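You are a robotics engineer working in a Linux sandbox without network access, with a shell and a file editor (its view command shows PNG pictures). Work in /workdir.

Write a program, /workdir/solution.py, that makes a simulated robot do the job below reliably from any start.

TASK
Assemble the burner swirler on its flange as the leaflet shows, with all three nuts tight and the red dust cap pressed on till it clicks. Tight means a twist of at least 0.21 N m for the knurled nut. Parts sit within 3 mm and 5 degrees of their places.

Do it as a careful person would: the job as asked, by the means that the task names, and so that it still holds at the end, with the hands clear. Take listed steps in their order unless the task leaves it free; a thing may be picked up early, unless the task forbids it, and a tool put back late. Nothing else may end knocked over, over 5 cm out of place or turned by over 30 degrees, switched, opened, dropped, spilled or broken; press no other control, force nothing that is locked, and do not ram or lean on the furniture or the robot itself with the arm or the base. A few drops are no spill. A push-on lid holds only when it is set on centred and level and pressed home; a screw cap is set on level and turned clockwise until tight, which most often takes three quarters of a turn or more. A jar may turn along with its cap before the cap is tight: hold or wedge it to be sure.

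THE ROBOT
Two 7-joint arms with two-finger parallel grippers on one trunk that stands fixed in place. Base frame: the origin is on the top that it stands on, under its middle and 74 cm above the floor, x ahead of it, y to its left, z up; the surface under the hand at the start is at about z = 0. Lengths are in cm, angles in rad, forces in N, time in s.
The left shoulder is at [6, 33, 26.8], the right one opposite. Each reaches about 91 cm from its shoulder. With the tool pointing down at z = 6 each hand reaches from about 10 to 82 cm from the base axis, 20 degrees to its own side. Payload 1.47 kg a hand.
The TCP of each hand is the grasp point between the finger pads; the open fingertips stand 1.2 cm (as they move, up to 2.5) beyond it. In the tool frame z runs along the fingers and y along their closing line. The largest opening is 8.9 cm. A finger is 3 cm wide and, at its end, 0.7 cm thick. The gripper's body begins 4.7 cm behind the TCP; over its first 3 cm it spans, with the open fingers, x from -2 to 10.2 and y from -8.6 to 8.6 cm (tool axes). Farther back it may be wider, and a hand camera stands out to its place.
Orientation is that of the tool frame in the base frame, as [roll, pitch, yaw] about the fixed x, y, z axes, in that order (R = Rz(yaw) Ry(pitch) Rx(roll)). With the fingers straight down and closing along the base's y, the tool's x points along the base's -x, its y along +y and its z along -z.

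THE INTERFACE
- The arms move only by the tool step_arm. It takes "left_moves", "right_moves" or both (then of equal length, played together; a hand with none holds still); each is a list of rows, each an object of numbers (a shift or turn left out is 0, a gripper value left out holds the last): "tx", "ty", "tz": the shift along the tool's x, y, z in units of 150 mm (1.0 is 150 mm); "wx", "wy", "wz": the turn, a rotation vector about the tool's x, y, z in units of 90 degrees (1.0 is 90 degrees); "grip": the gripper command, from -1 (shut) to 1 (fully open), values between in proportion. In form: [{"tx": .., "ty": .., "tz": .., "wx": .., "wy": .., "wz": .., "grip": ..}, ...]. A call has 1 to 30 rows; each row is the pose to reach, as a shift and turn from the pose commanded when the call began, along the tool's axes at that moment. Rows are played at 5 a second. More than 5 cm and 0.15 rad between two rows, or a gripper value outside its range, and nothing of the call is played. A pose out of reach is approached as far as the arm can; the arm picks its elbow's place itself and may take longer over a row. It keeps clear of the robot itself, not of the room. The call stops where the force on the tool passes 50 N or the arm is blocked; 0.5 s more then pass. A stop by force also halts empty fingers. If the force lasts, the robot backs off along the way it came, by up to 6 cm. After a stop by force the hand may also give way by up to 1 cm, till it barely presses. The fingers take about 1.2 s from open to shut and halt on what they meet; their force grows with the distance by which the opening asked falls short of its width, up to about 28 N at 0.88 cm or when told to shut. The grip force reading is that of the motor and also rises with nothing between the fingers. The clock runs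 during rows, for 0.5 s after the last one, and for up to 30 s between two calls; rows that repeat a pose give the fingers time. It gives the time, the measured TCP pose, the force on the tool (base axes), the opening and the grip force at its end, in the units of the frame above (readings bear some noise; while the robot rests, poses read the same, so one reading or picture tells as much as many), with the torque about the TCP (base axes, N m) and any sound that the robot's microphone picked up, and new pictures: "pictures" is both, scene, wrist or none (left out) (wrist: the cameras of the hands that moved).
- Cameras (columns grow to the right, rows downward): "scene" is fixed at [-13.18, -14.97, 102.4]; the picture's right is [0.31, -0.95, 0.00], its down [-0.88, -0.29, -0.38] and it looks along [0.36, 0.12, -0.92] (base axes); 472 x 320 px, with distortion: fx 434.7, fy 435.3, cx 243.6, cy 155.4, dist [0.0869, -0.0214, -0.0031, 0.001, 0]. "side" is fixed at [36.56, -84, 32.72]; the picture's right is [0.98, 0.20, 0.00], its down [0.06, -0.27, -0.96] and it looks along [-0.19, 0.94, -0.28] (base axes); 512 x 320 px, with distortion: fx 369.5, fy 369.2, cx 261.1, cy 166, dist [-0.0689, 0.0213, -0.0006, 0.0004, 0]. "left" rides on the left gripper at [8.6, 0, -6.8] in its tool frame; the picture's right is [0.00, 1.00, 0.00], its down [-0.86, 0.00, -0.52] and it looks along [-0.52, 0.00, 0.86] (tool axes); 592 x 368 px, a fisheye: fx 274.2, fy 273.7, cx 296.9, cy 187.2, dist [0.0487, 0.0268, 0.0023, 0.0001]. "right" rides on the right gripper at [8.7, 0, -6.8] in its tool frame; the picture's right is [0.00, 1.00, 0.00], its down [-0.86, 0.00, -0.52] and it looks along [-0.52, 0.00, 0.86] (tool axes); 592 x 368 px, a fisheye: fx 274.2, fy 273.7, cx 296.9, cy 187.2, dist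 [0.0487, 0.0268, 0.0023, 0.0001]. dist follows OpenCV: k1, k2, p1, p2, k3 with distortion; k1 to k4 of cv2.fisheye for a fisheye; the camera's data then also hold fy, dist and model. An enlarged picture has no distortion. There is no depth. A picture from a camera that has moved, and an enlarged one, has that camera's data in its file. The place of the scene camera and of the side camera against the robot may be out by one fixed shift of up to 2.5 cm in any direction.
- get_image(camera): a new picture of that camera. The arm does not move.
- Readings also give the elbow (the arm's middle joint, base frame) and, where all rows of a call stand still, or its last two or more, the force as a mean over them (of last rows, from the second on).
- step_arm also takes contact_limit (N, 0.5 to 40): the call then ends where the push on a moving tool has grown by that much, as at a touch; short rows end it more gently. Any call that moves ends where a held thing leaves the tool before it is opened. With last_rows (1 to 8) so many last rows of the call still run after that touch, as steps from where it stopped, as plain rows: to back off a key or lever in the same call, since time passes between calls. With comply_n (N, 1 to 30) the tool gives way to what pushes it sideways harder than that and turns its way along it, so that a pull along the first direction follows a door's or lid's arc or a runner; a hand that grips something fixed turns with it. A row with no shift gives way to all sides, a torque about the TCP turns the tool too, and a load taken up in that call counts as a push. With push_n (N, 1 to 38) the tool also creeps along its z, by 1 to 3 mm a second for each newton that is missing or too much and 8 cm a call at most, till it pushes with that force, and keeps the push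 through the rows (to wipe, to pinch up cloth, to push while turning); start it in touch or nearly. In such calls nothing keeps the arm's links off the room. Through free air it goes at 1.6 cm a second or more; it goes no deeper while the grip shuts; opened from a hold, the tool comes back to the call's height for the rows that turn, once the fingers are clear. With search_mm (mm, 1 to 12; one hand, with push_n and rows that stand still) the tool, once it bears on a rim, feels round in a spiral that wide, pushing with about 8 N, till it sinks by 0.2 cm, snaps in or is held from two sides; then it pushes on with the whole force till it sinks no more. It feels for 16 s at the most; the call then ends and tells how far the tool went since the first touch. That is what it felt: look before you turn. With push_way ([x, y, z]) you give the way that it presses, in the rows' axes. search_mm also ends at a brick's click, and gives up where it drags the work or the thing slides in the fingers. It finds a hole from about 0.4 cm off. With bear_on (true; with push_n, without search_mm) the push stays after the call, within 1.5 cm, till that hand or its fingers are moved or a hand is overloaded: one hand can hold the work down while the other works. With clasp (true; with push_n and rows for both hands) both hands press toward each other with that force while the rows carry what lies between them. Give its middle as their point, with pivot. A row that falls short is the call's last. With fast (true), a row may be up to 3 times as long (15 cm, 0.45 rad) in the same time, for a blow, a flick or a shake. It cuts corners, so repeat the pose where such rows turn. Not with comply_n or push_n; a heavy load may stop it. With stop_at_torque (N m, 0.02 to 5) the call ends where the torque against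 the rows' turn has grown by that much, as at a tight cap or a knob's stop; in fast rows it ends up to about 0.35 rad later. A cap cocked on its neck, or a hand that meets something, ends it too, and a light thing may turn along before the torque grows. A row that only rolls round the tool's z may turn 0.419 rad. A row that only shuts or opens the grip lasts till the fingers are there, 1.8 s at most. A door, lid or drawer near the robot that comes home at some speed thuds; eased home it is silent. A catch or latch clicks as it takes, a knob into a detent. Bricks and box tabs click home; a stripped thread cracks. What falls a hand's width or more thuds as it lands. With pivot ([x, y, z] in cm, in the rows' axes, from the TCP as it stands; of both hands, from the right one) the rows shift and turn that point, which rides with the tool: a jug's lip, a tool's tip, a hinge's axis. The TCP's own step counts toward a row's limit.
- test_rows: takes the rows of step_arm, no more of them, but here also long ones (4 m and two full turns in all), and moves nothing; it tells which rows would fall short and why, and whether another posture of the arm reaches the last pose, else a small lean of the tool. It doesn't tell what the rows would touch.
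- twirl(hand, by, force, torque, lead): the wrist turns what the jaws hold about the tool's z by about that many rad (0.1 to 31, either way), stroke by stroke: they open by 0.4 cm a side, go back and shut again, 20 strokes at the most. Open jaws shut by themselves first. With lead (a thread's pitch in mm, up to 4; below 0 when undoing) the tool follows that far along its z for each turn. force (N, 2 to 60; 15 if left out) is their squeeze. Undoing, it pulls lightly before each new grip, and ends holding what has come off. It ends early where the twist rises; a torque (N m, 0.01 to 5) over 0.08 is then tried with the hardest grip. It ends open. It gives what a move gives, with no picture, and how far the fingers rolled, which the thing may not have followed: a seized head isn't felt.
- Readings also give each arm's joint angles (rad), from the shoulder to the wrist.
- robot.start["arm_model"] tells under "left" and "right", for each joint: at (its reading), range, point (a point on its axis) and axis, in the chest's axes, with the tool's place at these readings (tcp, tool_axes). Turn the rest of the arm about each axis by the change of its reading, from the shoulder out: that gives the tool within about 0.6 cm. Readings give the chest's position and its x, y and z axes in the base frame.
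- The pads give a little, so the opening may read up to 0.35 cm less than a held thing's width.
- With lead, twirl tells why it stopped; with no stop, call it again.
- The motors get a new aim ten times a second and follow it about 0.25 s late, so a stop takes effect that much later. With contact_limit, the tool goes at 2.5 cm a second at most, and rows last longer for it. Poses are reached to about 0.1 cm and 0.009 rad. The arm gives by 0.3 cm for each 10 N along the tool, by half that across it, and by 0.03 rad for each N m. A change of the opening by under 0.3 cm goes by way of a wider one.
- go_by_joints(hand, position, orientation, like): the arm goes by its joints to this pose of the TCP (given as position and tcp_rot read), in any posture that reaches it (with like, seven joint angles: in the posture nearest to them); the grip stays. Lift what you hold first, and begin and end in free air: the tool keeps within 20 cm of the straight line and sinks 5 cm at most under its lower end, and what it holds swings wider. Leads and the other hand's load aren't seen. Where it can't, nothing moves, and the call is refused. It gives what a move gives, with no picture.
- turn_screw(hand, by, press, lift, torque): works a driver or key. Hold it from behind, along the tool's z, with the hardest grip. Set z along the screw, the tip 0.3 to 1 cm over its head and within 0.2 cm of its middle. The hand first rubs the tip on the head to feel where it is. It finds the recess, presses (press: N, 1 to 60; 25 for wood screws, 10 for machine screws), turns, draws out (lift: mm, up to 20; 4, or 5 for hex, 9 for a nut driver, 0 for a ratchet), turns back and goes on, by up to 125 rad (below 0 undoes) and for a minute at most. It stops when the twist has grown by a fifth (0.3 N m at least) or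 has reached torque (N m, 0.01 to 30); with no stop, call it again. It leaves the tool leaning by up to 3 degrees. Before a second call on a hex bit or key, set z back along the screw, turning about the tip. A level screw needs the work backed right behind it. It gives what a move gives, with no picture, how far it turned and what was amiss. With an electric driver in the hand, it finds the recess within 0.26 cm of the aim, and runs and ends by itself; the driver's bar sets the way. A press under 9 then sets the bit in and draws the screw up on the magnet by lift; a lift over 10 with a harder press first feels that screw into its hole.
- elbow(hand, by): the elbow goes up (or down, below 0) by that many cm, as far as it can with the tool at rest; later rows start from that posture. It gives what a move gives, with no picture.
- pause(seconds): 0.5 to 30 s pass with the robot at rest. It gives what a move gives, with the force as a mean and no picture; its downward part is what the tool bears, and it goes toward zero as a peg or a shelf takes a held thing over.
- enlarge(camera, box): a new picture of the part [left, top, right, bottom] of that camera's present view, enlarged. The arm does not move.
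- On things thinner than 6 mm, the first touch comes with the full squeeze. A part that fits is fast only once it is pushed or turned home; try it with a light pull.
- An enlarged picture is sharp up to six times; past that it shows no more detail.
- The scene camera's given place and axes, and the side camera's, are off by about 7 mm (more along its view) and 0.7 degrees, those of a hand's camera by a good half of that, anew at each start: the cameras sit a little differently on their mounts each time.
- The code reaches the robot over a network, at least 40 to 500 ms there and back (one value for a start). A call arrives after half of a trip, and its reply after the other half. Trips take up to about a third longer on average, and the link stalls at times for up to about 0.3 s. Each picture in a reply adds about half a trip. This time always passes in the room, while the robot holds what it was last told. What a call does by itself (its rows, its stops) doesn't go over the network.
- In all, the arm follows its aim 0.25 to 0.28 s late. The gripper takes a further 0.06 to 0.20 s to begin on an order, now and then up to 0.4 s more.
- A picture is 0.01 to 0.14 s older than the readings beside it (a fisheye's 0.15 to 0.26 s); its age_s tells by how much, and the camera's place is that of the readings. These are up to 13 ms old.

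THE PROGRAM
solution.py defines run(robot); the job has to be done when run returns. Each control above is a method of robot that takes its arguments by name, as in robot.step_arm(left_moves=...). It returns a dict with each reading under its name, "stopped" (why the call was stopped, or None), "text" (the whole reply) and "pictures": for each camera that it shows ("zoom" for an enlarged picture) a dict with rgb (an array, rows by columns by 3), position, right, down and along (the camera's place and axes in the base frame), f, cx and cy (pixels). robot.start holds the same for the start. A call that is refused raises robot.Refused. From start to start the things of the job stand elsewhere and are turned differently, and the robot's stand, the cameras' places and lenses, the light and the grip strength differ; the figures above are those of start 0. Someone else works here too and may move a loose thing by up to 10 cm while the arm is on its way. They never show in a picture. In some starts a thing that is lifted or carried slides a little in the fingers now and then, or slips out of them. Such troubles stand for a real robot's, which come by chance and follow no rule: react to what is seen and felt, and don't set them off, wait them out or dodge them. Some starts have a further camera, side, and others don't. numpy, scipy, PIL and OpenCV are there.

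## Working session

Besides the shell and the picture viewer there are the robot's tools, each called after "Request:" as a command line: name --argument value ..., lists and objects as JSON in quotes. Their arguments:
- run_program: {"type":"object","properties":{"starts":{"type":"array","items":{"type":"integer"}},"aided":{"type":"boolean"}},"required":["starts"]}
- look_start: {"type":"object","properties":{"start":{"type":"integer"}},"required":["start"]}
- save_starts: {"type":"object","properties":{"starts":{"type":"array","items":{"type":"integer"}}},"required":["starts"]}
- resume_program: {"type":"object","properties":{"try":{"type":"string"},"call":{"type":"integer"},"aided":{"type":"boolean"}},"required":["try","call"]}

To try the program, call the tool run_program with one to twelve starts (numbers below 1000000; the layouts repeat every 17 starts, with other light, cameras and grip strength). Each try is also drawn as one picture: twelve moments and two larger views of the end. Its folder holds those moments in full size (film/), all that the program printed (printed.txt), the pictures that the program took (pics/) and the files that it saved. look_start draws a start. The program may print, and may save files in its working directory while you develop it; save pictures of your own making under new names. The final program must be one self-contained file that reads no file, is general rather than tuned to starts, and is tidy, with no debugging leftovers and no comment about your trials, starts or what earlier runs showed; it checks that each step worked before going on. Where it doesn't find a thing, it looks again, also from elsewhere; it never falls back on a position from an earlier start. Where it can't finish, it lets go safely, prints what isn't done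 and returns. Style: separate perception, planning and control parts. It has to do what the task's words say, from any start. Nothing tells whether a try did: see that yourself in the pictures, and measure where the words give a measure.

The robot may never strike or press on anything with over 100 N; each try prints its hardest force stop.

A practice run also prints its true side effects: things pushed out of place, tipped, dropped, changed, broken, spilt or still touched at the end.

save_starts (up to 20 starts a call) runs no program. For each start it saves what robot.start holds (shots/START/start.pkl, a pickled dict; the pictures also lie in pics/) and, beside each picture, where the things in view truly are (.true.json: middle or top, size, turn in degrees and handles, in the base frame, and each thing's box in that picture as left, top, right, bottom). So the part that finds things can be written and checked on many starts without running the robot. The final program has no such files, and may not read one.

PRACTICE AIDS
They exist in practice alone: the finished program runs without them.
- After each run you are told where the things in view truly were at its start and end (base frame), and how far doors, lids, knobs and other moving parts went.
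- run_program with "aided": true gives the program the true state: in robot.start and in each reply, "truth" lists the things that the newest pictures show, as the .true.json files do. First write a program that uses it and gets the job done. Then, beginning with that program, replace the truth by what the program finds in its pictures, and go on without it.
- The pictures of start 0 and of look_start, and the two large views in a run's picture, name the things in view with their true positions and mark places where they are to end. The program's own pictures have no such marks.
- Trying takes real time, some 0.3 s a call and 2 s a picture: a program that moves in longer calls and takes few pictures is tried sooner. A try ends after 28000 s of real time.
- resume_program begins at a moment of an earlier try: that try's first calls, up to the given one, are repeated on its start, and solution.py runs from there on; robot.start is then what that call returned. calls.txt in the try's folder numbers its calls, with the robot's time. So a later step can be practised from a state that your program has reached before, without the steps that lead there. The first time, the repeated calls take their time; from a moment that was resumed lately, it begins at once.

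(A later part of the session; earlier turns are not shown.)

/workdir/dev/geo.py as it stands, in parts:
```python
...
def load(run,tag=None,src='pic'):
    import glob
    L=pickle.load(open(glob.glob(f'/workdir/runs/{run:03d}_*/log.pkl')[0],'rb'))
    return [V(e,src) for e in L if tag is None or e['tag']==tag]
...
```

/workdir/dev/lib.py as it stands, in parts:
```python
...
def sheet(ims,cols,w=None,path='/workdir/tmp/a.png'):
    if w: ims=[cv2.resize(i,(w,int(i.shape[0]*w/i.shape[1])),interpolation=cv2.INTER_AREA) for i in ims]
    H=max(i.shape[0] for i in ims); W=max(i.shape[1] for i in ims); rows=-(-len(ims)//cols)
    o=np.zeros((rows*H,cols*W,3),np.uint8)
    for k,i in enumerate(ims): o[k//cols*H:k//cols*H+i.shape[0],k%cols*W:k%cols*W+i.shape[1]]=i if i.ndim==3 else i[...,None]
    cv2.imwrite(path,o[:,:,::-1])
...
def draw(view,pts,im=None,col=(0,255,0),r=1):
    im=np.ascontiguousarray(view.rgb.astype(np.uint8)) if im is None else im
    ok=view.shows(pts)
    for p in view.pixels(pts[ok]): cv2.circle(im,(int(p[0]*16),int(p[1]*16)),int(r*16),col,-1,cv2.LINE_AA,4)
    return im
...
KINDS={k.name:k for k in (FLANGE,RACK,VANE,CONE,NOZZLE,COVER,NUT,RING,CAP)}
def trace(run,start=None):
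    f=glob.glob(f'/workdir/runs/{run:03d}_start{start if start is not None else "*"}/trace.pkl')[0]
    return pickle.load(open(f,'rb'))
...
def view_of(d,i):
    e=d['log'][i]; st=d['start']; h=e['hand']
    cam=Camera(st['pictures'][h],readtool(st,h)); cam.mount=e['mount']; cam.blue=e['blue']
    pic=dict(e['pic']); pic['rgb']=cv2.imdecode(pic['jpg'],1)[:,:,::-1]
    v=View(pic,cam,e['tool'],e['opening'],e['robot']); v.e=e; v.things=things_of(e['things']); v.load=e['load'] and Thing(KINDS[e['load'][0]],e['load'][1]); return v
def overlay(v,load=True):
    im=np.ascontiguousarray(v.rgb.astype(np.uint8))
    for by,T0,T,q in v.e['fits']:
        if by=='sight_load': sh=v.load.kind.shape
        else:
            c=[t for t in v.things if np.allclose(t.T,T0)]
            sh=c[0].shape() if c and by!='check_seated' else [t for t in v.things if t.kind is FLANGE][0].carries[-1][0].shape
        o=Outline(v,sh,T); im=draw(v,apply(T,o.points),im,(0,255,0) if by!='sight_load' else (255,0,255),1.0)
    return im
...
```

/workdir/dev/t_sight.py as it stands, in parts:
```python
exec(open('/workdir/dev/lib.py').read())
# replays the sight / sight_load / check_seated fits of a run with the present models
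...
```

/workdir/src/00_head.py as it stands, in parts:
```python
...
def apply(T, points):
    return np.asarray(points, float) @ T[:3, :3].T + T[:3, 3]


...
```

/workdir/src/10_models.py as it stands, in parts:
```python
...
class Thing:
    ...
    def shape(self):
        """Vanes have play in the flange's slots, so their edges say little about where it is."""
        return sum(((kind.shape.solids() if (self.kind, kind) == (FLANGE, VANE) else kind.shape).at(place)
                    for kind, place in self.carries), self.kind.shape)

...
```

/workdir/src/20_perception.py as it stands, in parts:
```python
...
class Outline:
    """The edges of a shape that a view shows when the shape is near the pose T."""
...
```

Request:
run_program --starts '[0,2,6,7,16,3,1,5,10,11]' --aided true

```text
start 0: the program ran to its end; ended at 2170 s after 1301 calls; force stops 0; side effects: none; picture: runs/027_start0/film.png
truly, at the start (base frame, cm): burner flange middle [18.9, 6.2, 3.5], turned 82.0 degrees; swirl vane middle [22.5, 35.7, 3.2], turned 0.0 degrees; swirl vane middle [22.5, 32.1, 3.2], turned 0.0 degrees; swirl vane middle [22.5, 28.5, 3.2], turned 0.0 degrees; swirl vane middle [22.5, 24.9, 3.2], turned 0.0 degrees; swirl vane middle [22.5, 21.3, 3.2], turned 0.0 degrees; swirl vane middle [17.1, 33.9, 3.2], turned 0.0 degrees; swirl vane middle [17.1, 30.3, 3.2], turned 0.0 degrees; swirl vane middle [17.1, 26.7, 3.2], turned 0.0 degrees; swirl vane middle [17.1, 23.1, 3.2], turned 0.0 degrees; hub cone middle [30.0, 27.7, 1.6], turned -17.0 degrees; fuel nozzle middle [15.9, 49.0, 1.6], turned -150.0 degrees; outlet cover middle [23.0, -16.9, 2.0], turned -88.0 degrees; copper seal ring middle [1.7, 23.7, 0.5], turned -18.0 degrees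; knurled nut middle [1.6, -18.8, 0.8], turned 71.0 degrees; knurled nut middle [15.0, -31.4, 0.8], turned 96.0 degrees
truly, at the end (base frame, cm): burner flange middle [18.9, 6.2, 3.5], turned 82.0 degrees; swirl vane middle [22.5, 35.9, 3.2], turned 0.0 degrees; swirl vane middle [22.5, 32.3, 3.2], turned 0.0 degrees; swirl vane middle [22.5, 29.1, 3.2], turned 0.0 degrees; swirl vane middle [14.8, 9.6, 3.0], turned 3.0 degrees; swirl vane middle [17.8, 11.3, 3.0], turned 143.0 degrees; swirl vane middle [17.1, 34.1, 3.2], turned 1.0 degrees; swirl vane middle [17.1, 30.5, 3.2], turned 1.0 degrees; swirl vane middle [17.1, 26.9, 3.2], turned 1.0 degrees; swirl vane middle [13.8, 5.9, 3.0], turned 43.0 degrees; hub cone middle [18.9, 6.2, 2.6], turned -130.0 degrees; fuel nozzle middle [25.2, 51.8, 1.0], turned 180.0 degrees; outlet cover middle [19.6, 7.2, 6.9], turned -38.0 degrees; copper seal ring middle [1.4, 25.2, 0.5], turned -12.0 degrees; knurled nut middle [22.0, -1.2, 7.2], turned 117.0 degrees; knurled nut middle [15.0, -31.4, 0.8], turned 96.0 degrees
vane/s ok1 214s | vane/w ok1 151s | vane/f ok2 302s | cone/s ok1 118s | nozzle/s FAIL a nozzle could not be fitted | cover/s ok1 140s | nut/f ok1 113s | nut/None FAIL not be fitted (the right arm refuses that posture) | ring/s FAIL  not be fitted (the left arm refuses that posture) | cap/s ok1 125s
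calls 1188 real 2872

start 2: the program ran to its end; ended at 1937 s after 1057 calls; force stops 0; side effects: none; picture: runs/027_start2/film.png
truly, at the start (base frame, cm): burner flange middle [31.0, 19.7, 3.5], turned 177.0 degrees; swirl vane middle [25.8, 49.0, 3.2], turned 17.0 degrees; swirl vane middle [26.8, 45.5, 3.2], turned 17.0 degrees; swirl vane middle [27.9, 42.1, 3.2], turned 17.0 degrees; swirl vane middle [28.9, 38.6, 3.2], turned 17.0 degrees; swirl vane middle [30.0, 35.2, 3.2], turned 17.0 degrees; swirl vane middle [21.1, 45.7, 3.2], turned 17.0 degrees; swirl vane middle [22.2, 42.2, 3.2], turned 17.0 degrees; swirl vane middle [23.2, 38.8, 3.2], turned 17.0 degrees; swirl vane middle [24.3, 35.4, 3.2], turned 17.0 degrees; hub cone middle [4.7, 45.3, 1.6], turned 145.0 degrees; fuel nozzle middle [20.6, 77.4, 1.6], turned 156.0 degrees; outlet cover middle [22.5, -1.5, 2.0], turned -12.0 degrees; copper seal ring middle [31.0, 62.3, 0.5], turned -150.0 degrees; knurled nut middle [9.8, 24.9, 0.8], turned -155.0 degrees; knurled nut middle [41.3, 4.3, 0.8], turned 57.0 degrees
truly, at the end (base frame, cm): burner flange middle [31.0, 19.7, 3.5], turned 177.0 degrees; swirl vane middle [32.1, 24.8, 3.0], turned -61.0 degrees; swirl vane middle [26.8, 45.5, 3.2], turned 17.0 degrees; swirl vane middle [27.9, 42.1, 3.2], turned 17.0 degrees; swirl vane middle [28.9, 38.6, 3.2], turned 17.0 degrees; swirl vane middle [28.6, 24.3, 3.0], turned -23.0 degrees; swirl vane middle [21.1, 45.7, 3.2], turned 17.0 degrees; swirl vane middle [22.2, 42.2, 3.2], turned 17.0 degrees; swirl vane middle [23.2, 38.8, 3.2], turned 17.0 degrees; swirl vane middle [26.2, 21.6, 3.0], turned 19.0 degrees; fuel nozzle middle [19.3, 77.4, 1.0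], turned 83.0 degrees; outlet cover middle [32.1, 20.2, 6.9], turned -62.0 degrees; copper seal ring middle [27.6, -4.6, 0.5], turned -143.0 degrees; knurled nut middle [9.8, 24.9, 0.8], turned -155.0 degrees; knurled nut middle [46.1, 4.0, 0.8], turned 110.0 degrees; knurled nut middle [30.7, 11.7, 7.2], turned 79.0 degrees
vane/s ok1 175s | vane/w ok1 132s | vane/f ok1 218s | cone/s ok3 210s | nozzle/s FAIL uld not be fitted (the nozzle is not where it was) | cover/None ok1 131s | nut/s ok1 131s | nut/None FAIL  not be fitted (the left arm refuses that posture) | ring/s FAIL uld not be fitted (the flange is not where it was)
Not done: a copper ring could not be fitted (the flange is not where it was). Still to be fitted: nozzle, nut, copper ring, dust cap.
calls 984 real 2638

start 6: the program ran to its end; ended at 1453 s after 713 calls; force stops 0; side effects: none; picture: runs/027_start6/film.png
truly, at the start (base frame, cm): burner flange middle [36.8, 17.0, 3.5], turned -136.0 degrees; swirl vane middle [55.1, 40.4, 3.2], turned -53.0 degrees; swirl vane middle [52.3, 38.2, 3.2], turned -53.0 degrees; swirl vane middle [49.4, 36.0, 3.2], turned -53.0 degrees; swirl vane middle [46.5, 33.8, 3.2], turned -53.0 degrees; swirl vane middle [43.7, 31.6, 3.2], turned -53.0 degrees; swirl vane middle [50.4, 43.6, 3.2], turned -53.0 degrees; swirl vane middle [47.5, 41.4, 3.2], turned -53.0 degrees; swirl vane middle [44.7, 39.2, 3.2], turned -53.0 degrees; swirl vane middle [41.8, 37.0, 3.2], turned -53.0 degrees; hub cone middle [71.2, 30.3, 1.6], turned -66.0 degrees; fuel nozzle middle [54.0, 53.7, 1.6], turned -18.0 degrees; outlet cover middle [23.0, -3.3, 2.0], turned 132.0 degrees; copper seal ring middle [57.4, 31.1, 0.5], turned 57.0 degrees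; knurled nut middle [-7.3, -4.0, 0.8], turned -77.0 degrees; knurled nut middle [17.0, -26.2, 0.8], turned 110.0 degrees
truly, at the end (base frame, cm): burner flange middle [36.8, 17.0, 3.5], turned -136.0 degrees; swirl vane middle [37.3, 22.2, 3.0], turned -55.0 degrees; swirl vane middle [38.6, 17.0, 1.9], turned -32.0 degrees; swirl vane middle [49.4, 36.0, 3.2], turned -53.0 degrees; swirl vane middle [46.5, 33.8, 3.2], turned -53.0 degrees; swirl vane middle [43.7, 31.6, 3.2], turned -53.0 degrees; swirl vane middle [40.5, 20.7, 3.0], turned -94.0 degrees; swirl vane middle [47.5, 41.4, 3.2], turned -53.0 degrees; swirl vane middle [44.7, 39.2, 3.2], turned -53.0 degrees; swirl vane middle [42.0, 17.5, 3.0], turned 45.0 degrees; hub cone middle [37.1, 61.7, 1.6], turned 42.0 degrees; fuel nozzle middle [54.0, 53.7, 1.6], turned -18.0 degrees; outlet cover middle [23.0, -3.3, 2.0], turned 132.0 degrees; copper seal ring middle [57.4, 31.1, 0.5], turned 57.0 degrees; knurled nut middle [-7.3, -4.0, 0.8], turned -77.0 degrees; knurled nut middle [17.0, -26.2, 0.8], turned 110.0 degrees
vane/s ok1 195s | vane/w ok1 183s | vane/f ok2 323s | cone/f FAIL a hub cone could not be fitted
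Not done: a hub cone could not be fitted. Still to be fitted: hub cone, nozzle, cover, nut, copper ring, dust cap.
calls 712 real 2381

start 7: the program ran to its end; ended at 2493 s after 1389 calls; force stops 0; side effects: none; picture: runs/027_start7/film.png
truly, at the start (base frame, cm): burner flange middle [24.9, 17.0, 3.5], turned -94.0 degrees; swirl vane middle [22.5, 45.7, 3.2], turned 0.0 degrees; swirl vane middle [22.5, 42.1, 3.2], turned 0.0 degrees; swirl vane middle [22.5, 38.5, 3.2], turned 0.0 degrees; swirl vane middle [22.5, 34.9, 3.2], turned 0.0 degrees; swirl vane middle [22.5, 31.3, 3.2], turned 0.0 degrees; swirl vane middle [17.1, 43.9, 3.2], turned 0.0 degrees; swirl vane middle [17.1, 40.3, 3.2], turned 0.0 degrees; swirl vane middle [17.1, 36.7, 3.2], turned 0.0 degrees; swirl vane middle [17.1, 33.1, 3.2], turned 0.0 degrees; hub cone middle [27.0, 55.0, 1.6], turned 29.0 degrees; fuel nozzle middle [29.3, 63.6, 1.6], turned 154.0 degrees; outlet cover middle [22.4, -9.5, 2.0], turned 171.0 degrees; copper seal ring middle [19.4, 53.2, 0.5], turned 22.0 degrees; knurled nut middle [14.9, -26.9, 0.8], turned 1.0 degrees; knurled nut middle [9.4, -19.7, 0.8], turned -82.0 degrees
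truly, at the end (base frame, cm): burner flange middle [24.8, 17.1, 3.5], turned -94.0 degrees; swirl vane middle [20.2, 14.8, 3.0], turned -114.0 degrees; swirl vane middle [22.5, 42.1, 3.2], turned 0.0 degrees; swirl vane middle [22.5, 38.5, 3.2], turned 0.0 degrees; swirl vane middle [19.8, 18.3, 3.0], turned 27.0 degrees; swirl vane middle [22.8, 12.3, 3.0], turned 107.0 degrees; swirl vane middle [17.1, 43.9, 3.2], turned 0.0 degrees; swirl vane middle [17.1, 40.3, 3.2], turned 0.0 degrees; swirl vane middle [17.1, 36.7, 3.2], turned 0.0 degrees; swirl vane middle [17.1, 33.1, 3.2], turned 0.0 degrees; hub cone middle [24.8, 17.1, 2.6], turned 59.0 degrees; fuel nozzle middle [24.8, 17.1, 4.6], turned 18.0 degrees; outlet cover middle [24.1, 16.3, 6.9], turned 146.0 degrees; copper seal ring middle [24.7, 17.2, 5.9], turned -57.0 degrees; knurled nut middle [32.8, 16.6, 7.2], turned 30.0 degrees; knurled nut middle [20.4, 10.5, 7.2], turned -160.0 degrees
vane/s ok1 317s | vane/w ok2 363s | vane/f ok1 222s | cone/s ok2 249s | nozzle/s ok2 237s | cover/s ok1 126s | nut/s ok2 149s | nut/None ok1 179s | nut/None ok1 244s | ring/s ok1 119s | cap/f ok1 117s
calls 1387 real 3142

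start 16: the program ran to its end; ended at 1379 s after 597 calls; force stops 0; side effects: none; picture: runs/027_start16/film.png
truly, at the start (base frame, cm): burner flange middle [25.3, 10.5, 3.5], turned -129.0 degrees; swirl vane middle [48.2, 30.5, 3.2], turned -45.0 degrees; swirl vane middle [45.7, 28.0, 3.2], turned -45.0 degrees; swirl vane middle [43.1, 25.5, 3.2], turned -45.0 degrees; swirl vane middle [40.6, 22.9, 3.2], turned -45.0 degrees; swirl vane middle [38.0, 20.4, 3.2], turned -45.0 degrees; swirl vane middle [43.1, 33.1, 3.2], turned -45.0 degrees; swirl vane middle [40.6, 30.5, 3.2], turned -45.0 degrees; swirl vane middle [38.0, 28.0, 3.2], turned -45.0 degrees; swirl vane middle [35.5, 25.5, 3.2], turned -45.0 degrees; hub cone middle [44.6, 13.4, 1.6], turned -75.0 degrees; fuel nozzle middle [23.0, 29.6, 1.6], turned -157.0 degrees; outlet cover middle [14.4, -15.3, 2.0], turned -23.0 degrees; copper seal ring middle [51.4, 51.8, 0.5], turned -130.0 degrees; knurled nut middle [-8.3, 3.1, 0.8], turned -93.0 degrees; knurled nut middle [-5.3, -14.9, 0.8], turned 5.0 degrees
truly, at the end (base frame, cm): burner flange middle [25.3, 10.5, 3.5], turned -129.0 degrees; swirl vane middle [48.2, 30.5, 3.2], turned -45.0 degrees; swirl vane middle [45.7, 28.0, 3.2], turned -45.0 degrees; swirl vane middle [42.9, 25.1, 3.2], turned -45.0 degrees; swirl vane middle [40.9, 23.2, 3.2], turned -45.0 degrees; swirl vane middle [39.1, 22.7, 2.8], turned -45.0 degrees; swirl vane middle [43.1, 33.1, 3.2], turned -45.0 degrees; swirl vane middle [40.6, 30.5, 3.2], turned -45.0 degrees; swirl vane middle [38.1, 28.0, 3.2], turned -44.0 degrees; swirl vane middle [35.5, 25.4, 3.2], turned -45.0 degrees; hub cone middle [25.3, 10.5, 2.6],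 turned -132.0 degrees; fuel nozzle middle [-27.0, -6.7, 1.6], turned -87.0 degrees; outlet cover middle [14.4, -15.3, 2.0], turned -23.0 degrees; copper seal ring middle [51.4, 51.8, 0.5], turned -130.0 degrees; knurled nut middle [-8.3, 3.1, 0.8], turned -93.0 degrees; knurled nut middle [-5.3, -14.9, 0.8], turned 5.0 degrees
vane/s FAIL could not be fitted (the vane is not where it was) | cone/s ok1 129s | nozzle/f FAIL zzle could not be fitted (no free way for the arm)
Not done: a nozzle could not be fitted (no free way for the arm). Still to be fitted: vane, nozzle, cover, nut, copper ring, dust cap.
calls 593 real 2342

start 3: the program ran to its end; ended at 3331 s after 1594 calls; force stops 0; side effects: none; picture: runs/027_start3/film.png
truly, at the start (base frame, cm): burner flange middle [30.4, 15.8, 3.5], turned -82.0 degrees; swirl vane middle [30.1, 46.2, 3.2], turned 32.0 degrees; swirl vane middle [32.0, 43.2, 3.2], turned 32.0 degrees; swirl vane middle [33.9, 40.1, 3.2], turned 32.0 degrees; swirl vane middle [35.8, 37.1, 3.2], turned 32.0 degrees; swirl vane middle [37.7, 34.0, 3.2], turned 32.0 degrees; swirl vane middle [26.4, 41.8, 3.2], turned 32.0 degrees; swirl vane middle [28.3, 38.8, 3.2], turned 32.0 degrees; swirl vane middle [30.3, 35.7, 3.2], turned 32.0 degrees; swirl vane middle [32.2, 32.7, 3.2], turned 32.0 degrees; hub cone middle [37.3, 59.5, 1.6], turned -9.0 degrees; fuel nozzle middle [16.7, 28.9, 1.6], turned -170.0 degrees; outlet cover middle [43.5, -9.9, 2.0], turned 178.0 degrees; copper seal ring middle [14.1, 47.5, 0.5], turned 52.0 degrees; knurled nut middle [31.4, 1.5, 0.8], turned -165.0 degrees; knurled nut middle [50.0, -31.8, 0.8], turned -119.0 degrees
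truly, at the end (base frame, cm): burner flange middle [30.5, 15.8, 3.5], turned -82.0 degrees; swirl vane middle [30.1, 46.2, 3.2], turned 32.0 degrees; swirl vane middle [32.0, 43.2, 3.2], turned 32.0 degrees; swirl vane middle [29.7, 21.0, 3.0], turned 138.0 degrees; swirl vane middle [32.9, 20.2, 3.0], turned -81.0 degrees; swirl vane middle [37.8, 34.0, 3.2], turned 32.0 degrees; swirl vane middle [26.4, 41.8, 3.2], turned 32.0 degrees; swirl vane middle [28.3, 38.8, 3.2], turned 32.0 degrees; swirl vane middle [30.3, 35.7, 3.2], turned 32.0 degrees; swirl vane middle [26.6, 19.3, 3.0], turned -2.0 degrees; hub cone middle [30.4, 15.9, 2.6], turned -57.0 degrees; fuel nozzle middle [30.4, 15.9, 4.6], turned 64.0 degrees; outlet cover middle [30.1, 14.8, 6.9], turned 158.0 degrees; copper seal ring middle [30.5, 15.8, 5.9], turned 68.0 degrees; knurled nut middle [25.6, 22.2, 7.2], turned 85.0 degrees; knurled nut middle [27.4, 8.5, 7.2], turned -75.0 degrees
vane/s ok2 751s | vane/w ok1 141s | vane/f ok1 276s | cone/s ok1 122s | nozzle/f ok2 732s | cover/s ok2 245s | nut/s ok1 142s | nut/None ok0 45s | nut/None ok0 199s | ring/s ok2 360s | cap/s ok1 134s
calls 1592 real 3635

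start 1: the program ran to its end; ended at 937 s after 399 calls; force stops 0; side effects: bs hub is still touched; picture: runs/027_start1/film.png
truly, at the start (base frame, cm): burner flange middle [36.1, 14.5, 3.5], turned -133.0 degrees; swirl vane middle [61.5, 38.1, 3.2], turned -36.0 degrees; swirl vane middle [59.4, 35.2, 3.2], turned -36.0 degrees; swirl vane middle [57.3, 32.3, 3.2], turned -36.0 degrees; swirl vane middle [55.1, 29.4, 3.2], turned -36.0 degrees; swirl vane middle [53.0, 26.5, 3.2], turned -36.0 degrees; swirl vane middle [56.1, 39.8, 3.2], turned -36.0 degrees; swirl vane middle [54.0, 36.9, 3.2], turned -36.0 degrees; swirl vane middle [51.8, 34.0, 3.2], turned -36.0 degrees; swirl vane middle [49.7, 31.1, 3.2], turned -36.0 degrees; hub cone middle [49.0, 48.4, 1.6], turned 81.0 degrees; fuel nozzle middle [43.2, 25.9, 1.6], turned -67.0 degrees; outlet cover middle [22.4, -1.3, 2.0], turned 138.0 degrees; copper seal ring middle [67.9, 55.8, 0.5], turned 32.0 degrees; knurled nut middle [5.7, -9.9, 0.8], turned 157.0 degrees; knurled nut middle [17.0, 22.4, 0.8], turned -113.0 degrees
truly, at the end (base frame, cm): burner flange middle [36.1, 14.5, 3.5], turned -133.0 degrees; swirl vane middle [61.5, 38.1, 3.2], turned -36.0 degrees; swirl vane middle [59.4, 35.2, 3.2], turned -36.0 degrees; swirl vane middle [57.2, 32.3, 3.2], turned -36.0 degrees; swirl vane middle [39.6, 18.3, 3.0], turned -92.0 degrees; swirl vane middle [53.0, 26.5, 3.2], turned -36.0 degrees; swirl vane middle [56.1, 39.8, 3.2], turned -36.0 degrees; swirl vane middle [36.8, 61.7, 2.0], turned 120.0 degrees; swirl vane middle [51.8, 34.0, 3.2], turned -36.0 degrees; swirl vane middle [49.9, 31.4, 3.2], turned -36.0 degrees; hub cone middle [41.1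, -12.7, 31.7], turned -87.0 degrees; fuel nozzle middle [43.2, 25.9, 1.6], turned -67.0 degrees; outlet cover middle [22.4, -1.3, 2.0], turned 138.0 degrees; copper seal ring middle [67.9, 55.8, 0.5], turned 32.0 degrees; knurled nut middle [5.7, -9.9, 0.8], turned 157.0 degrees; knurled nut middle [17.0, 22.4, 0.8], turned -113.0 degrees
vane/s ok1 132s | vane/w FAIL a vane could not be fitted | cone/f FAIL cone could not be fitted (no free way for the arm)
Not done: a hub cone could not be fitted (no free way for the arm). Still to be fitted: vane, hub cone, nozzle, cover, nut, copper ring, dust cap.
calls 394 real 1927

start 5: the program ran to its end; ended at 2095 s after 1025 calls; force stops 0; side effects: none; picture: runs/027_start5/film.png
truly, at the start (base frame, cm): burner flange middle [31.2, 15.1, 3.5], turned 88.0 degrees; swirl vane middle [21.8, 49.0, 3.2], turned 25.0 degrees; swirl vane middle [23.3, 45.8, 3.2], turned 25.0 degrees; swirl vane middle [24.8, 42.5, 3.2], turned 25.0 degrees; swirl vane middle [26.3, 39.2, 3.2], turned 25.0 degrees; swirl vane middle [27.9, 36.0, 3.2], turned 25.0 degrees; swirl vane middle [17.7, 45.1, 3.2], turned 25.0 degrees; swirl vane middle [19.2, 41.9, 3.2], turned 25.0 degrees; swirl vane middle [20.7, 38.6, 3.2], turned 25.0 degrees; swirl vane middle [22.2, 35.3, 3.2], turned 25.0 degrees; hub cone middle [23.3, 60.0, 1.6], turned 63.0 degrees; fuel nozzle middle [44.1, 37.7, 1.6], turned -162.0 degrees; outlet cover middle [45.9, -10.0, 2.0], turned 59.0 degrees; copper seal ring middle [44.3, 55.7, 0.5], turned -173.0 degrees; knurled nut middle [21.7, -3.1, 0.8], turned 127.0 degrees; knurled nut middle [30.1, -34.8, 0.8], turned 23.0 degrees
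truly, at the end (base frame, cm): burner flange middle [31.2, 15.1, 3.5], turned 88.0 degrees; swirl vane middle [29.5, 20.0, 3.0], turned -31.0 degrees; swirl vane middle [23.3, 45.8, 3.2], turned 25.0 degrees; swirl vane middle [24.8, 42.5, 3.2], turned 25.0 degrees; swirl vane middle [26.3, 39.2, 3.2], turned 25.0 degrees; swirl vane middle [26.1, 14.3, 3.0], turned 49.0 degrees; swirl vane middle [17.7, 45.1, 3.2], turned 25.0 degrees; swirl vane middle [19.2, 41.9, 3.2], turned 25.0 degrees; swirl vane middle [20.7, 38.6, 3.2], turned 25.0 degrees; swirl vane middle [26.7, 17.8, 3.0], turned 10.0 degrees; hub cone middle [31.2, 15.2, 2.6], turned -11.0 degrees; fuel nozzle middle [49.5, 46.6, 1.0], turned 153.0 degrees; outlet cover middle [31.7, 14.1, 6.9], turned -152.0 degrees; copper seal ring middle [31.2, 15.1, 5.9], turned 114.0 degrees; knurled nut middle [23.2, 15.4, 7.2], turned 51.0 degrees; knurled nut middle [35.4, 21.9, 7.2], turned 86.0 degrees
vane/s ok1 165s | vane/w ok1 141s | vane/f ok1 242s | cone/s ok1 133s | nozzle/s FAIL uld not be fitted (the nozzle is not where it was) | cover/f ok1 257s | nut/f ok1 128s | nut/None ok0 48s | nut/None ok0 48s | ring/s ok1 159s | cap/s ok1 160s
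calls 1025 real 2818

start 10: the program ran to its end; ended at 1127 s after 483 calls; force stops 0; side effects: none; picture: runs/027_start10/film.png
truly, at the start (base frame, cm): burner flange middle [37.1, 15.8, 3.5], turned 49.0 degrees; swirl vane middle [63.5, 29.5, 3.2], turned -60.0 degrees; swirl vane middle [60.4, 27.7, 3.2], turned -60.0 degrees; swirl vane middle [57.3, 25.9, 3.2], turned -60.0 degrees; swirl vane middle [54.1, 24.1, 3.2], turned -60.0 degrees; swirl vane middle [51.0, 22.3, 3.2], turned -60.0 degrees; swirl vane middle [59.2, 33.3, 3.2], turned -60.0 degrees; swirl vane middle [56.1, 31.5, 3.2], turned -60.0 degrees; swirl vane middle [53.0, 29.7, 3.2], turned -60.0 degrees; swirl vane middle [49.9, 27.9, 3.2], turned -60.0 degrees; hub cone middle [37.0, 41.7, 1.6], turned 51.0 degrees; fuel nozzle middle [68.4, 36.9, 1.6], turned 112.0 degrees; outlet cover middle [20.7, 2.0, 2.0], turned -134.0 degrees; copper seal ring middle [61.9, 48.6, 0.5], turned -126.0 degrees; knurled nut middle [7.6, -15.4, 0.8], turned -36.0 degrees; knurled nut middle [15.3, -14.0, 0.8], turned 84.0 degrees
truly, at the end (base frame, cm): burner flange middle [37.1, 15.7, 3.5], turned 49.0 degrees; swirl vane middle [63.5, 29.5, 3.2], turned -60.0 degrees; swirl vane middle [60.4, 27.7, 3.2], turned -60.0 degrees; swirl vane middle [57.2, 25.9, 3.2], turned -60.0 degrees; swirl vane middle [35.3, 20.6, 3.0], turned 151.0 degrees; swirl vane middle [51.0, 22.3, 3.2], turned -60.0 degrees; swirl vane middle [59.2, 33.3, 3.2], turned -60.0 degrees; swirl vane middle [-22.4, -2.0, 2.0], turned -116.0 degrees; swirl vane middle [38.9, 20.6, 3.0], turned -71.0 degrees; swirl vane middle [49.9, 27.9, 3.2], turned -60.0 degrees; hub cone middle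 [37.0, 41.7, 1.6], turned 51.0 degrees; fuel nozzle middle [68.4, 36.9, 1.6], turned 112.0 degrees; outlet cover middle [20.7, 2.0, 2.0], turned -134.0 degrees; copper seal ring middle [61.9, 48.6, 0.5], turned -126.0 degrees; knurled nut middle [7.6, -15.4, 0.8], turned -36.0 degrees; knurled nut middle [15.3, -14.0, 0.8], turned 84.0 degrees
vane/s ok1 137s | vane/w ok1 188s | vane/f FAIL not be fitted (the right arm refuses that posture)
Not done: a vane could not be fitted (the right arm refuses that posture). Still to be fitted: vane, hub cone, nozzle, cover, nut, copper ring, dust cap.
calls 435 real 2350

start 11: the program ran to its end; ended at 6025 s after 3132 calls; force stops 0; side effects: bs nut0 on the floor; picture: runs/027_start11/film.png
truly, at the start (base frame, cm): burner flange middle [34.2, 16.8, 3.5], turned -135.0 degrees; swirl vane middle [59.8, 38.3, 3.2], turned -64.0 degrees; swirl vane middle [56.6, 36.8, 3.2], turned -64.0 degrees; swirl vane middle [53.4, 35.2, 3.2], turned -64.0 degrees; swirl vane middle [50.1, 33.6, 3.2], turned -64.0 degrees; swirl vane middle [46.9, 32.1, 3.2], turned -64.0 degrees; swirl vane middle [55.9, 42.4, 3.2], turned -64.0 degrees; swirl vane middle [52.6, 40.8, 3.2], turned -64.0 degrees; swirl vane middle [49.4, 39.3, 3.2], turned -64.0 degrees; swirl vane middle [46.2, 37.7, 3.2], turned -64.0 degrees; hub cone middle [45.0, 48.1, 1.6], turned -128.0 degrees; fuel nozzle middle [28.3, 33.5, 1.6], turned 157.0 degrees; outlet cover middle [21.1, -1.6, 2.0], turned -149.0 degrees; copper seal ring middle [67.1, 61.6, 0.5], turned -145.0 degrees; knurled nut middle [10.7, -12.2, 0.8], turned 102.0 degrees; knurled nut middle [-3.7, -15.9, 0.8], turned 166.0 degrees
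truly, at the end (base frame, cm): burner flange middle [34.1, 16.8, 3.5], turned -135.0 degrees; swirl vane middle [29.5, 14.4, 3.0], turned -114.0 degrees; swirl vane middle [56.6, 36.8, 3.2], turned -64.0 degrees; swirl vane middle [53.4, 35.2, 3.2], turned -64.0 degrees; swirl vane middle [31.0, 21.0, 3.0], turned -15.0 degrees; swirl vane middle [46.9, 32.1, 3.2], turned -64.0 degrees; swirl vane middle [55.9, 42.4, 3.2], turned -64.0 degrees; swirl vane middle [29.1, 18.0, 3.0], turned 25.0 degrees; swirl vane middle [49.4, 39.3, 3.2], turned -64.0 degrees; swirl vane middle [46.2, 37.7, 3.2], turned -64.0 degrees; hub cone middle [34.1, 16.7, 2.6], turned -151.0 degrees; fuel nozzle middle [36.1, -6.2, 1.0], turned -32.0 degrees; outlet cover middle [34.9, 16.0, 6.9], turned -135.0 degrees; copper seal ring middle [34.1, 16.8, 5.9], turned 153.0 degrees; knurled nut middle [-55.9, -130.1, -72.6], turned -160.0 degrees; knurled nut middle [36.2, 24.5, 7.2], turned -52.0 degrees
vane/s ok1 272s | vane/w ok1 199s | vane/f ok4 340s | cone/s ok1 181s | nozzle/f FAIL uld not be fitted (the nozzle is not where it was) | cover/None ok0 46s | nut/s ok1 138s | nut/None ok0 50s | nut/None FAIL a nut could not be fitted (the nut was not found) | ring/s ok2 161s | cap/s ok1 143s
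calls 3123 real 5550
```

```bash
cd /workdir
cat > dev/brief.sh <<'E'
#!/bin/bash
# brief.sh RUN START FROM TO : the main events of a trace between two times
awk -v a=${3:-0} -v b=${4:-99999} '$1>=a && $1<=b' /workdir/runs/$1_start$2/trace.txt | grep -v "  see #\|centred\|HEARD\|FOUND\|calibrated\|stroke\|  home\|go_by_joints was refused\|push_home" | sed "s/FAILED-RAISED/!!/; s/\['[a-z_', ]*\]//; s/  */ /g" | cut -c1-${5:-150}
E
chmod +x dev/brief.sh; grep -h "was refused" runs/027_start*/trace.txt | sed 's/^ *[0-9.]* FAILED-RAISED //; s/\[.*//' | sed 's/[0-9.-]\+/N/g' | sort | uniq -c | sort -rn | cut -c1-330 | head; grep -n "== nozzle" runs/027_start5/trace.txt | head -1; dev/brief.sh 027 5 850 1300 | head -60
```

```text
    257 go_by_joints was refused: it found no way there; nothing moved 
131: 872.5 == nozzle: left at [44.1 37.7  0. ] lean 0 pitch 0 heading -113 cost 2.1 call 418
 872.5 == nozzle: left at [44.1 37.7 0. ] lean 0 pitch 0 heading -113 cost 2.1 call 418
 887.5 come_down by -2.82 limit 5 -> ok [44. 37.57 3.89] F [ 0.8 -1. -0.4]
 889.2 shut 2.01 27.4
 897.4 !! the nozzle is gone from the fingers or its place 
 899.1 SEARCH nozzle [44.29 37.74 8.44] call 434
 945.4 EXAMINED nozzle #[110, 111, 112, 113] near [49.5 46.7 1.6] q=0.98 at [49.5 46.62 0.99] lean 91 truth [49.5 46.6 1. ] 90
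 945.4 == nozzle NONE
 945.4 == regrasp nozzle NONE
 945.4 !! the nozzle is not where it was 
 954.9 SEARCH nozzle [49.5 46.62 1. ] call 460
1002.9 EXAMINED nozzle #[118, 119, 120, 121] near [49.5 46.7 1.6] q=0.97 at [49.48 46.61 1. ] lean 91 truth [49.5 46.6 1. ] 90
1002.9 == nozzle NONE
1002.9 == regrasp nozzle NONE
1002.9 !! the nozzle is not where it was 
1012.4 SEARCH nozzle [49.48 46.61 1. ] call 486
1059.9 EXAMINED nozzle #[126, 127, 128, 129] near [49.5 46.7 1.6] q=0.98 at [49.48 46.62 0.95] lean 91 truth [49.5 46.6 1. ] 90
1059.9 == nozzle NONE
1059.9 == regrasp nozzle NONE
1059.9 !! the nozzle is not where it was 
1069.3 SEARCH nozzle [49.48 46.62 1. ] call 512
1116.9 EXAMINED nozzle #[134, 135, 136, 137] near [49.5 46.7 1.6] q=0.98 at [49.49 46.61 0.98] lean 91 truth [49.5 46.6 1. ] 90
1116.9 == nozzle NONE
1116.9 == regrasp nozzle NONE
1116.9 !! the nozzle is not where it was 
1126.8 SEARCH nozzle [49.49 46.61 1. ] call 538
1174.5 EXAMINED nozzle #[142, 143, 144, 145] near [49.5 46.7 1.6] q=0.97 at [49.5 46.61 1.02] lean 91 truth [49.5 46.6 1. ] 90
1174.5 == nozzle NONE
1174.5 == regrasp nozzle NONE
1174.5 !! the nozzle is not where it was 
1184.1 SEARCH nozzle [49.5 46.61 1. ] call 564
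1231.8 EXAMINED nozzle #[150, 151, 152, 153] near [49.5 46.7 1.6] q=0.98 at [49.49 46.62 0.98] lean 91 truth [49.5 46.6 1. ] 90
1231.8 == nozzle NONE
1231.8 == regrasp nozzle NONE
1231.8 !! the nozzle is not where it was 
1241.4 SEARCH nozzle [49.49 46.62 1. ] call 590
1288.7 EXAMINED nozzle #[158, 159, 160, 161] near [49.5 46.7 1.6] q=0.98 at [49.49 46.62 0.99] lean 91 truth [49.5 46.6 1. ] 90
1288.7 == nozzle NONE
1288.7 == regrasp nozzle NONE
1288.7 !! the nozzle is not where it was 
1288.7 !! a nozzle could not be fitted (the nozzle is not where it was) 
1288.7 == cover: left at [ 46.94 -10.5 0. ] lean 0 pitch 0 heading 179 cost 0.9 call 615
```

```bash
cd /workdir; for s in 0 2 6 7 16 3 1 5 10 11; do echo "#### $s"; grep -h "!!\|EXAMINED\|NONE" <(dev/brief.sh 027 $s 0 99999 200) | grep -v "EXAMINED.*q=0.9[0-9]\|q=1.00" | sed 's/^ *[0-9.]* //; s/EXAMINED \([a-z ]*\) #.*q=\(0\..\).*/EX \1 q=\2x/' | sort | uniq -c | sort -rn | awk '{printf "%s; ", $0}' | sed 's/  */ /g; s/!! //g; s/ is gone from the fingers or its place/ gone/g; s/ is not where it was/ missing/g' | cut -c1-620; echo; done
```

```text
#### 0
 8 the right arm refuses that posture ; 7 == nozzle NONE; 6 the left arm refuses that posture ; 4 the vane gone ; 2 EX vane q=0.7x; 2 == vane NONE; 2 no free way for the arm ; 1 EX vane q=0.8x; 1 EX vane q=0.5x; 1 the nut gone ; 1 the nozzle gone ; 1 the hub cone gone ; 1 the dust cap gone ; 1 the cover gone ; 1 the copper ring gone ; 1 a nut could not be fitted (the right arm refuses that posture) ; 1 a nozzle could not be fitted ; 1 a copper ring could not be fitted (the left arm refuses that posture) ; 

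#### 2
 9 the left arm refuses that posture ; 7 == regrasp nozzle NONE; 7 == nozzle NONE; 7 the nozzle missing ; 7 the flange missing ; 3 the vane gone ; 1 EX vane q=0.8x; 1 EX hub cone q=0.8x; 1 == vane NONE; 1 == hub cone NONE; 1 the nut gone ; 1 the nozzle gone ; 1 the left hand cannot bring the hub cone to its place ; 1 the hub cone gone ; 1 the cover missing ; 1 the copper ring gone ; 1 a nut could not be fitted (the left arm refuses that posture) ; 1 a nozzle could not be fitted (the nozzle missing) ; 1 a copper ring could not be fitted (the flange missing) ; 

#### 6
 8 == hub cone NONE; 4 == vane NONE; 4 the vane gone ; 2 EX vane q=0.5x; 2 EX hub cone q=0.8x; 1 EX vane q=0.7x; 1 == regrasp vane NONE; 1 the hub cone gone ; 1 a hub cone could not be fitted ; 

#### 7
 4 the vane gone ; 3 EX vane q=0.6x; 3 == vane NONE; 3 == nut NONE; 3 the nut gone ; 2 == nozzle NONE; 2 the nozzle gone ; 1 EX vane q=0.8x; 1 EX vane q=0.7x; 1 EX hub cone q=0.8x; 1 == hub cone NONE; 1 the hub cone missing ; 1 the hub cone gone ; 1 the flange missing ; 1 the dust cap gone ; 1 the cover gone ; 1 the copper ring gone ; 1 no free way for the arm ; 

#### 16
 7 == vane NONE; 5 the vane missing ; 4 no free way for the arm ; 3 the vane gone ; 2 == nozzle NONE; 2 the nozzle gone ; 1 the nozzle missing ; 1 the hub cone gone ; 1 a vane could not be fitted (the vane missing) ; 1 a nozzle could not be fitted (no free way for the arm) ; 

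#### 3
 6 EX vane q=0.4x; 5 EX vane q=0.5x; 5 EX nozzle q=0.5x; 3 EX vane q=0.7x; 3 EX nozzle q=0.4x; 3 == nozzle NONE; 3 the vane gone ; 2 EX nozzle q=0.3x; 2 == nut NONE; 2 the nozzle gone ; 2 the cover gone ; 2 the copper ring gone ; 1 EX vane q=0.6x; 1 == vane NONE; 1 == copper ring NONE; 1 the vane was not found ; 1 the nut gone ; 1 the hub cone gone ; 1 the dust cap gone ; 

#### 1
 30 no free way for the arm ; 3 the vane gone ; 3 the right hand cannot bring the hub cone to its place ; 2 == vane NONE; 2 the right hand cannot bring the vane to its place ; 1 == hub cone NONE; 1 the vane holder missing ; 1 the hub cone gone ; 1 a vane could not be fitted ; 1 a hub cone could not be fitted (no free way for the arm) ; 

#### 5
 7 == regrasp nozzle NONE; 7 == nozzle NONE; 7 the nozzle missing ; 3 the vane gone ; 1 == vane NONE; 1 == cover NONE; 1 the nut gone ; 1 the nozzle gone ; 1 the hub cone gone ; 1 the dust cap gone ; 1 the cover gone ; 1 the copper ring gone ; 1 a nozzle could not be fitted (the nozzle missing) ; 

#### 10
 37 no free way for the arm ; 6 the right arm refuses that posture ; 4 the vane gone ; 2 == vane NONE; 1 EX vane q=0.8x; 1 EX vane q=0.7x; 1 a vane could not be fitted (the right arm refuses that posture) ; 

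#### 11
 34 EX nut q=0.4x; 23 EX nut q=0.6x; 21 EX nut q=0.5x; 14 EX nut q=0.3x; 13 EX nut q=0.7x; 7 == regrasp nozzle NONE; 7 == nozzle NONE; 7 the nut was not found ; 7 the nozzle missing ; 5 == vane NONE; 4 the vane gone ; 2 the nut gone ; 2 no free way for the arm ; 1 EX nozzle q=0.4x; 1 == nut NONE; 1 == hub cone NONE; 1 the right hand cannot bring the vane to its place ; 1 the nozzle gone ; 1 the hub cone gone ; 1 the dust cap gone ; 1 the copper ring missing ; 1 the copper ring gone ; 1 a nut could not be fitted (the nut was not found) ; 1 a nozzle could not be fitted (the nozzle missing) ; 
```

```bash
cd /workdir; cat > dev/show.py <<'E'
exec(open('/workdir/dev/lib.py').read())
# show.py RUN  START:INDEX ... : sheet of views with their fits
run=int(sys.argv[1]); ims=[]; D={}
for a in sys.argv[2:]:
    s,i=map(int,a.split(':')); d=D.setdefault(s,None) or trace(run,s); D[s]=d; v=view_of(d,i); im=np.ascontiguousarray(v.rgb.astype(np.uint8))
    for by,T0,T,q in v.e['fits']:
        if by=='anyhow': sh=KINDS[T0].shape
        elif by=='sight_load' and v.load: sh=v.load.kind.shape
        else:
            c=[t for t in v.things if np.allclose(t.T,T0)]
            if not c: continue
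            sh=c[0].shape()
        im=draw(v,apply(T,Outline(v,sh,T).points),im,(255,0,255) if by=='sight_load' else (0,255,0),im.shape[1]/400)
    im=cv2.resize(im,(300,300) if im.shape[0]==im.shape[1] else (482,300),interpolation=cv2.INTER_AREA); cv2.putText(im,a,(2,14),0,.5,(255,255,0),1); ims.append(im)
rows=[]; cur=[]
for im in ims:
    if sum(i.shape[1] for i in cur)+im.shape[1]>1500: rows.append(np.hstack(cur)); cur=[]
    cur.append(im)
rows.append(np.hstack(cur)); sheet(rows,1)
E
python3 dev/show.py 27 5:110 5:106 5:107 ; dev/brief.sh 027 1 300 99999 | head -50
```

```text
 311.2 STOPPED step_arm stopped in row 3 (left hand): it sank and bears again, or is held from two sides; the commanded pose is now the measured one
 311.2 felt (2, 9) [39.52 17.16 4.96] [0.2 1.2 0.6] stopped in row 3 (left hand): it sank and bears again, or is held from two sides; the commanded po
 316.2 == vane: left at [49.67 31.06 1.2 ] lean 0 pitch 0 heading -36 cost 0.8 call 165
 326.2 !! the vane holder is not where it was 
 328.2 SEARCH vane holder [55.06 33.84 2.6 ] call 173
 346.3 == vane: left at [53.98 36.92 1.2 ] lean 0 pitch 0 heading -36 cost 0.9 call 185
 360.8 come_down by -2.99 limit 5 -> ok [53.92 36.97 5.68] F [ 0.1 -0.2 -1. ]
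 362.2 shut 0.48 26.1
 370.5 !! the vane is gone from the fingers or its place 
 370.5 SEARCH vane [48.98 30.83 12.05] call 201
 410.1 EXAMINED vane #[57, 58, 59, 60] near [46.33 27.54 1.2 ] q=0.94 at [47.57 28.99 1.42] lean 90 truth [47.6 28.9 1.5] 90
 410.1 == vane NONE
 410.1 == regrasp vane: right at [46.37 27.39 1.42] lean 90 pitch -20 heading -127 w 3.2 cost 5.9 call 225
 457.8 come_down by -1.51 limit 5 -> ok [46.46 27.62 4.04] F [-0.1 0.1 -0.4]
 459.1 shut 3.22 28.2
 463.0 == set down: right at [-18.08 -1.95 4. ] lean 180 pitch 70 heading -88 cost 1.4 call 241
 466.1 !! no free way for the arm 
 472.3 !! the right hand cannot bring the vane to its place 
 472.3 == set down: right at [-24.45 0.18 4. ] lean 180 pitch 70 heading -118 cost 1.6 call 243
 476.1 !! no free way for the arm 
 476.1 !! the right hand cannot bring the vane to its place 
 476.1 == set down: right at [-20.21 -4.07 4. ] lean 180 pitch 70 heading -88 cost 1.6 call 245
 515.0 set_down by -3.03 limit 3 -> stop [-20.21 -1.43 3.74] F [-0.3 0.3 1.4]
 519.1 !! no free way for the arm 
 519.1 !! no free way for the arm 
 519.1 !! no free way for the arm 
 519.1 !! no free way for the arm 
 519.1 !! no free way for the arm 
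 519.1 !! no free way for the arm 
 519.1 !! no free way for the arm 
 519.1 !! no free way for the arm 
 519.1 !! no free way for the arm 
 519.1 !! no free way for the arm 
 519.1 !! no free way for the arm 
 519.1 !! no free way for the arm 
 519.1 !! no free way for the arm 
 564.1 !! the vane is gone from the fingers or its place 
 564.1 SEARCH vane [-20.21 -4.07 2. ] call 266
 570.2 !! no free way for the arm 
 591.6 !! no free way for the arm 
 600.8 !! no free way for the arm 
 600.8 !! no free way for the arm 
 600.8 !! no free way for the arm 
 600.8 !! no free way for the arm 
 600.8 !! no free way for the arm 
 600.8 !! no free way for the arm 
 600.8 !! no free way for the arm 
 636.6 !! no free way for the arm 
 646.1 EXAMINED vane #[70, 71, 72] near [-19. -3.15 0.4 ] q=0.94 at [-20.26 -2.93 0.16] lean 89 truth [-20.3 -2.9 0.3] 90
 646.1 == vane NONE
```

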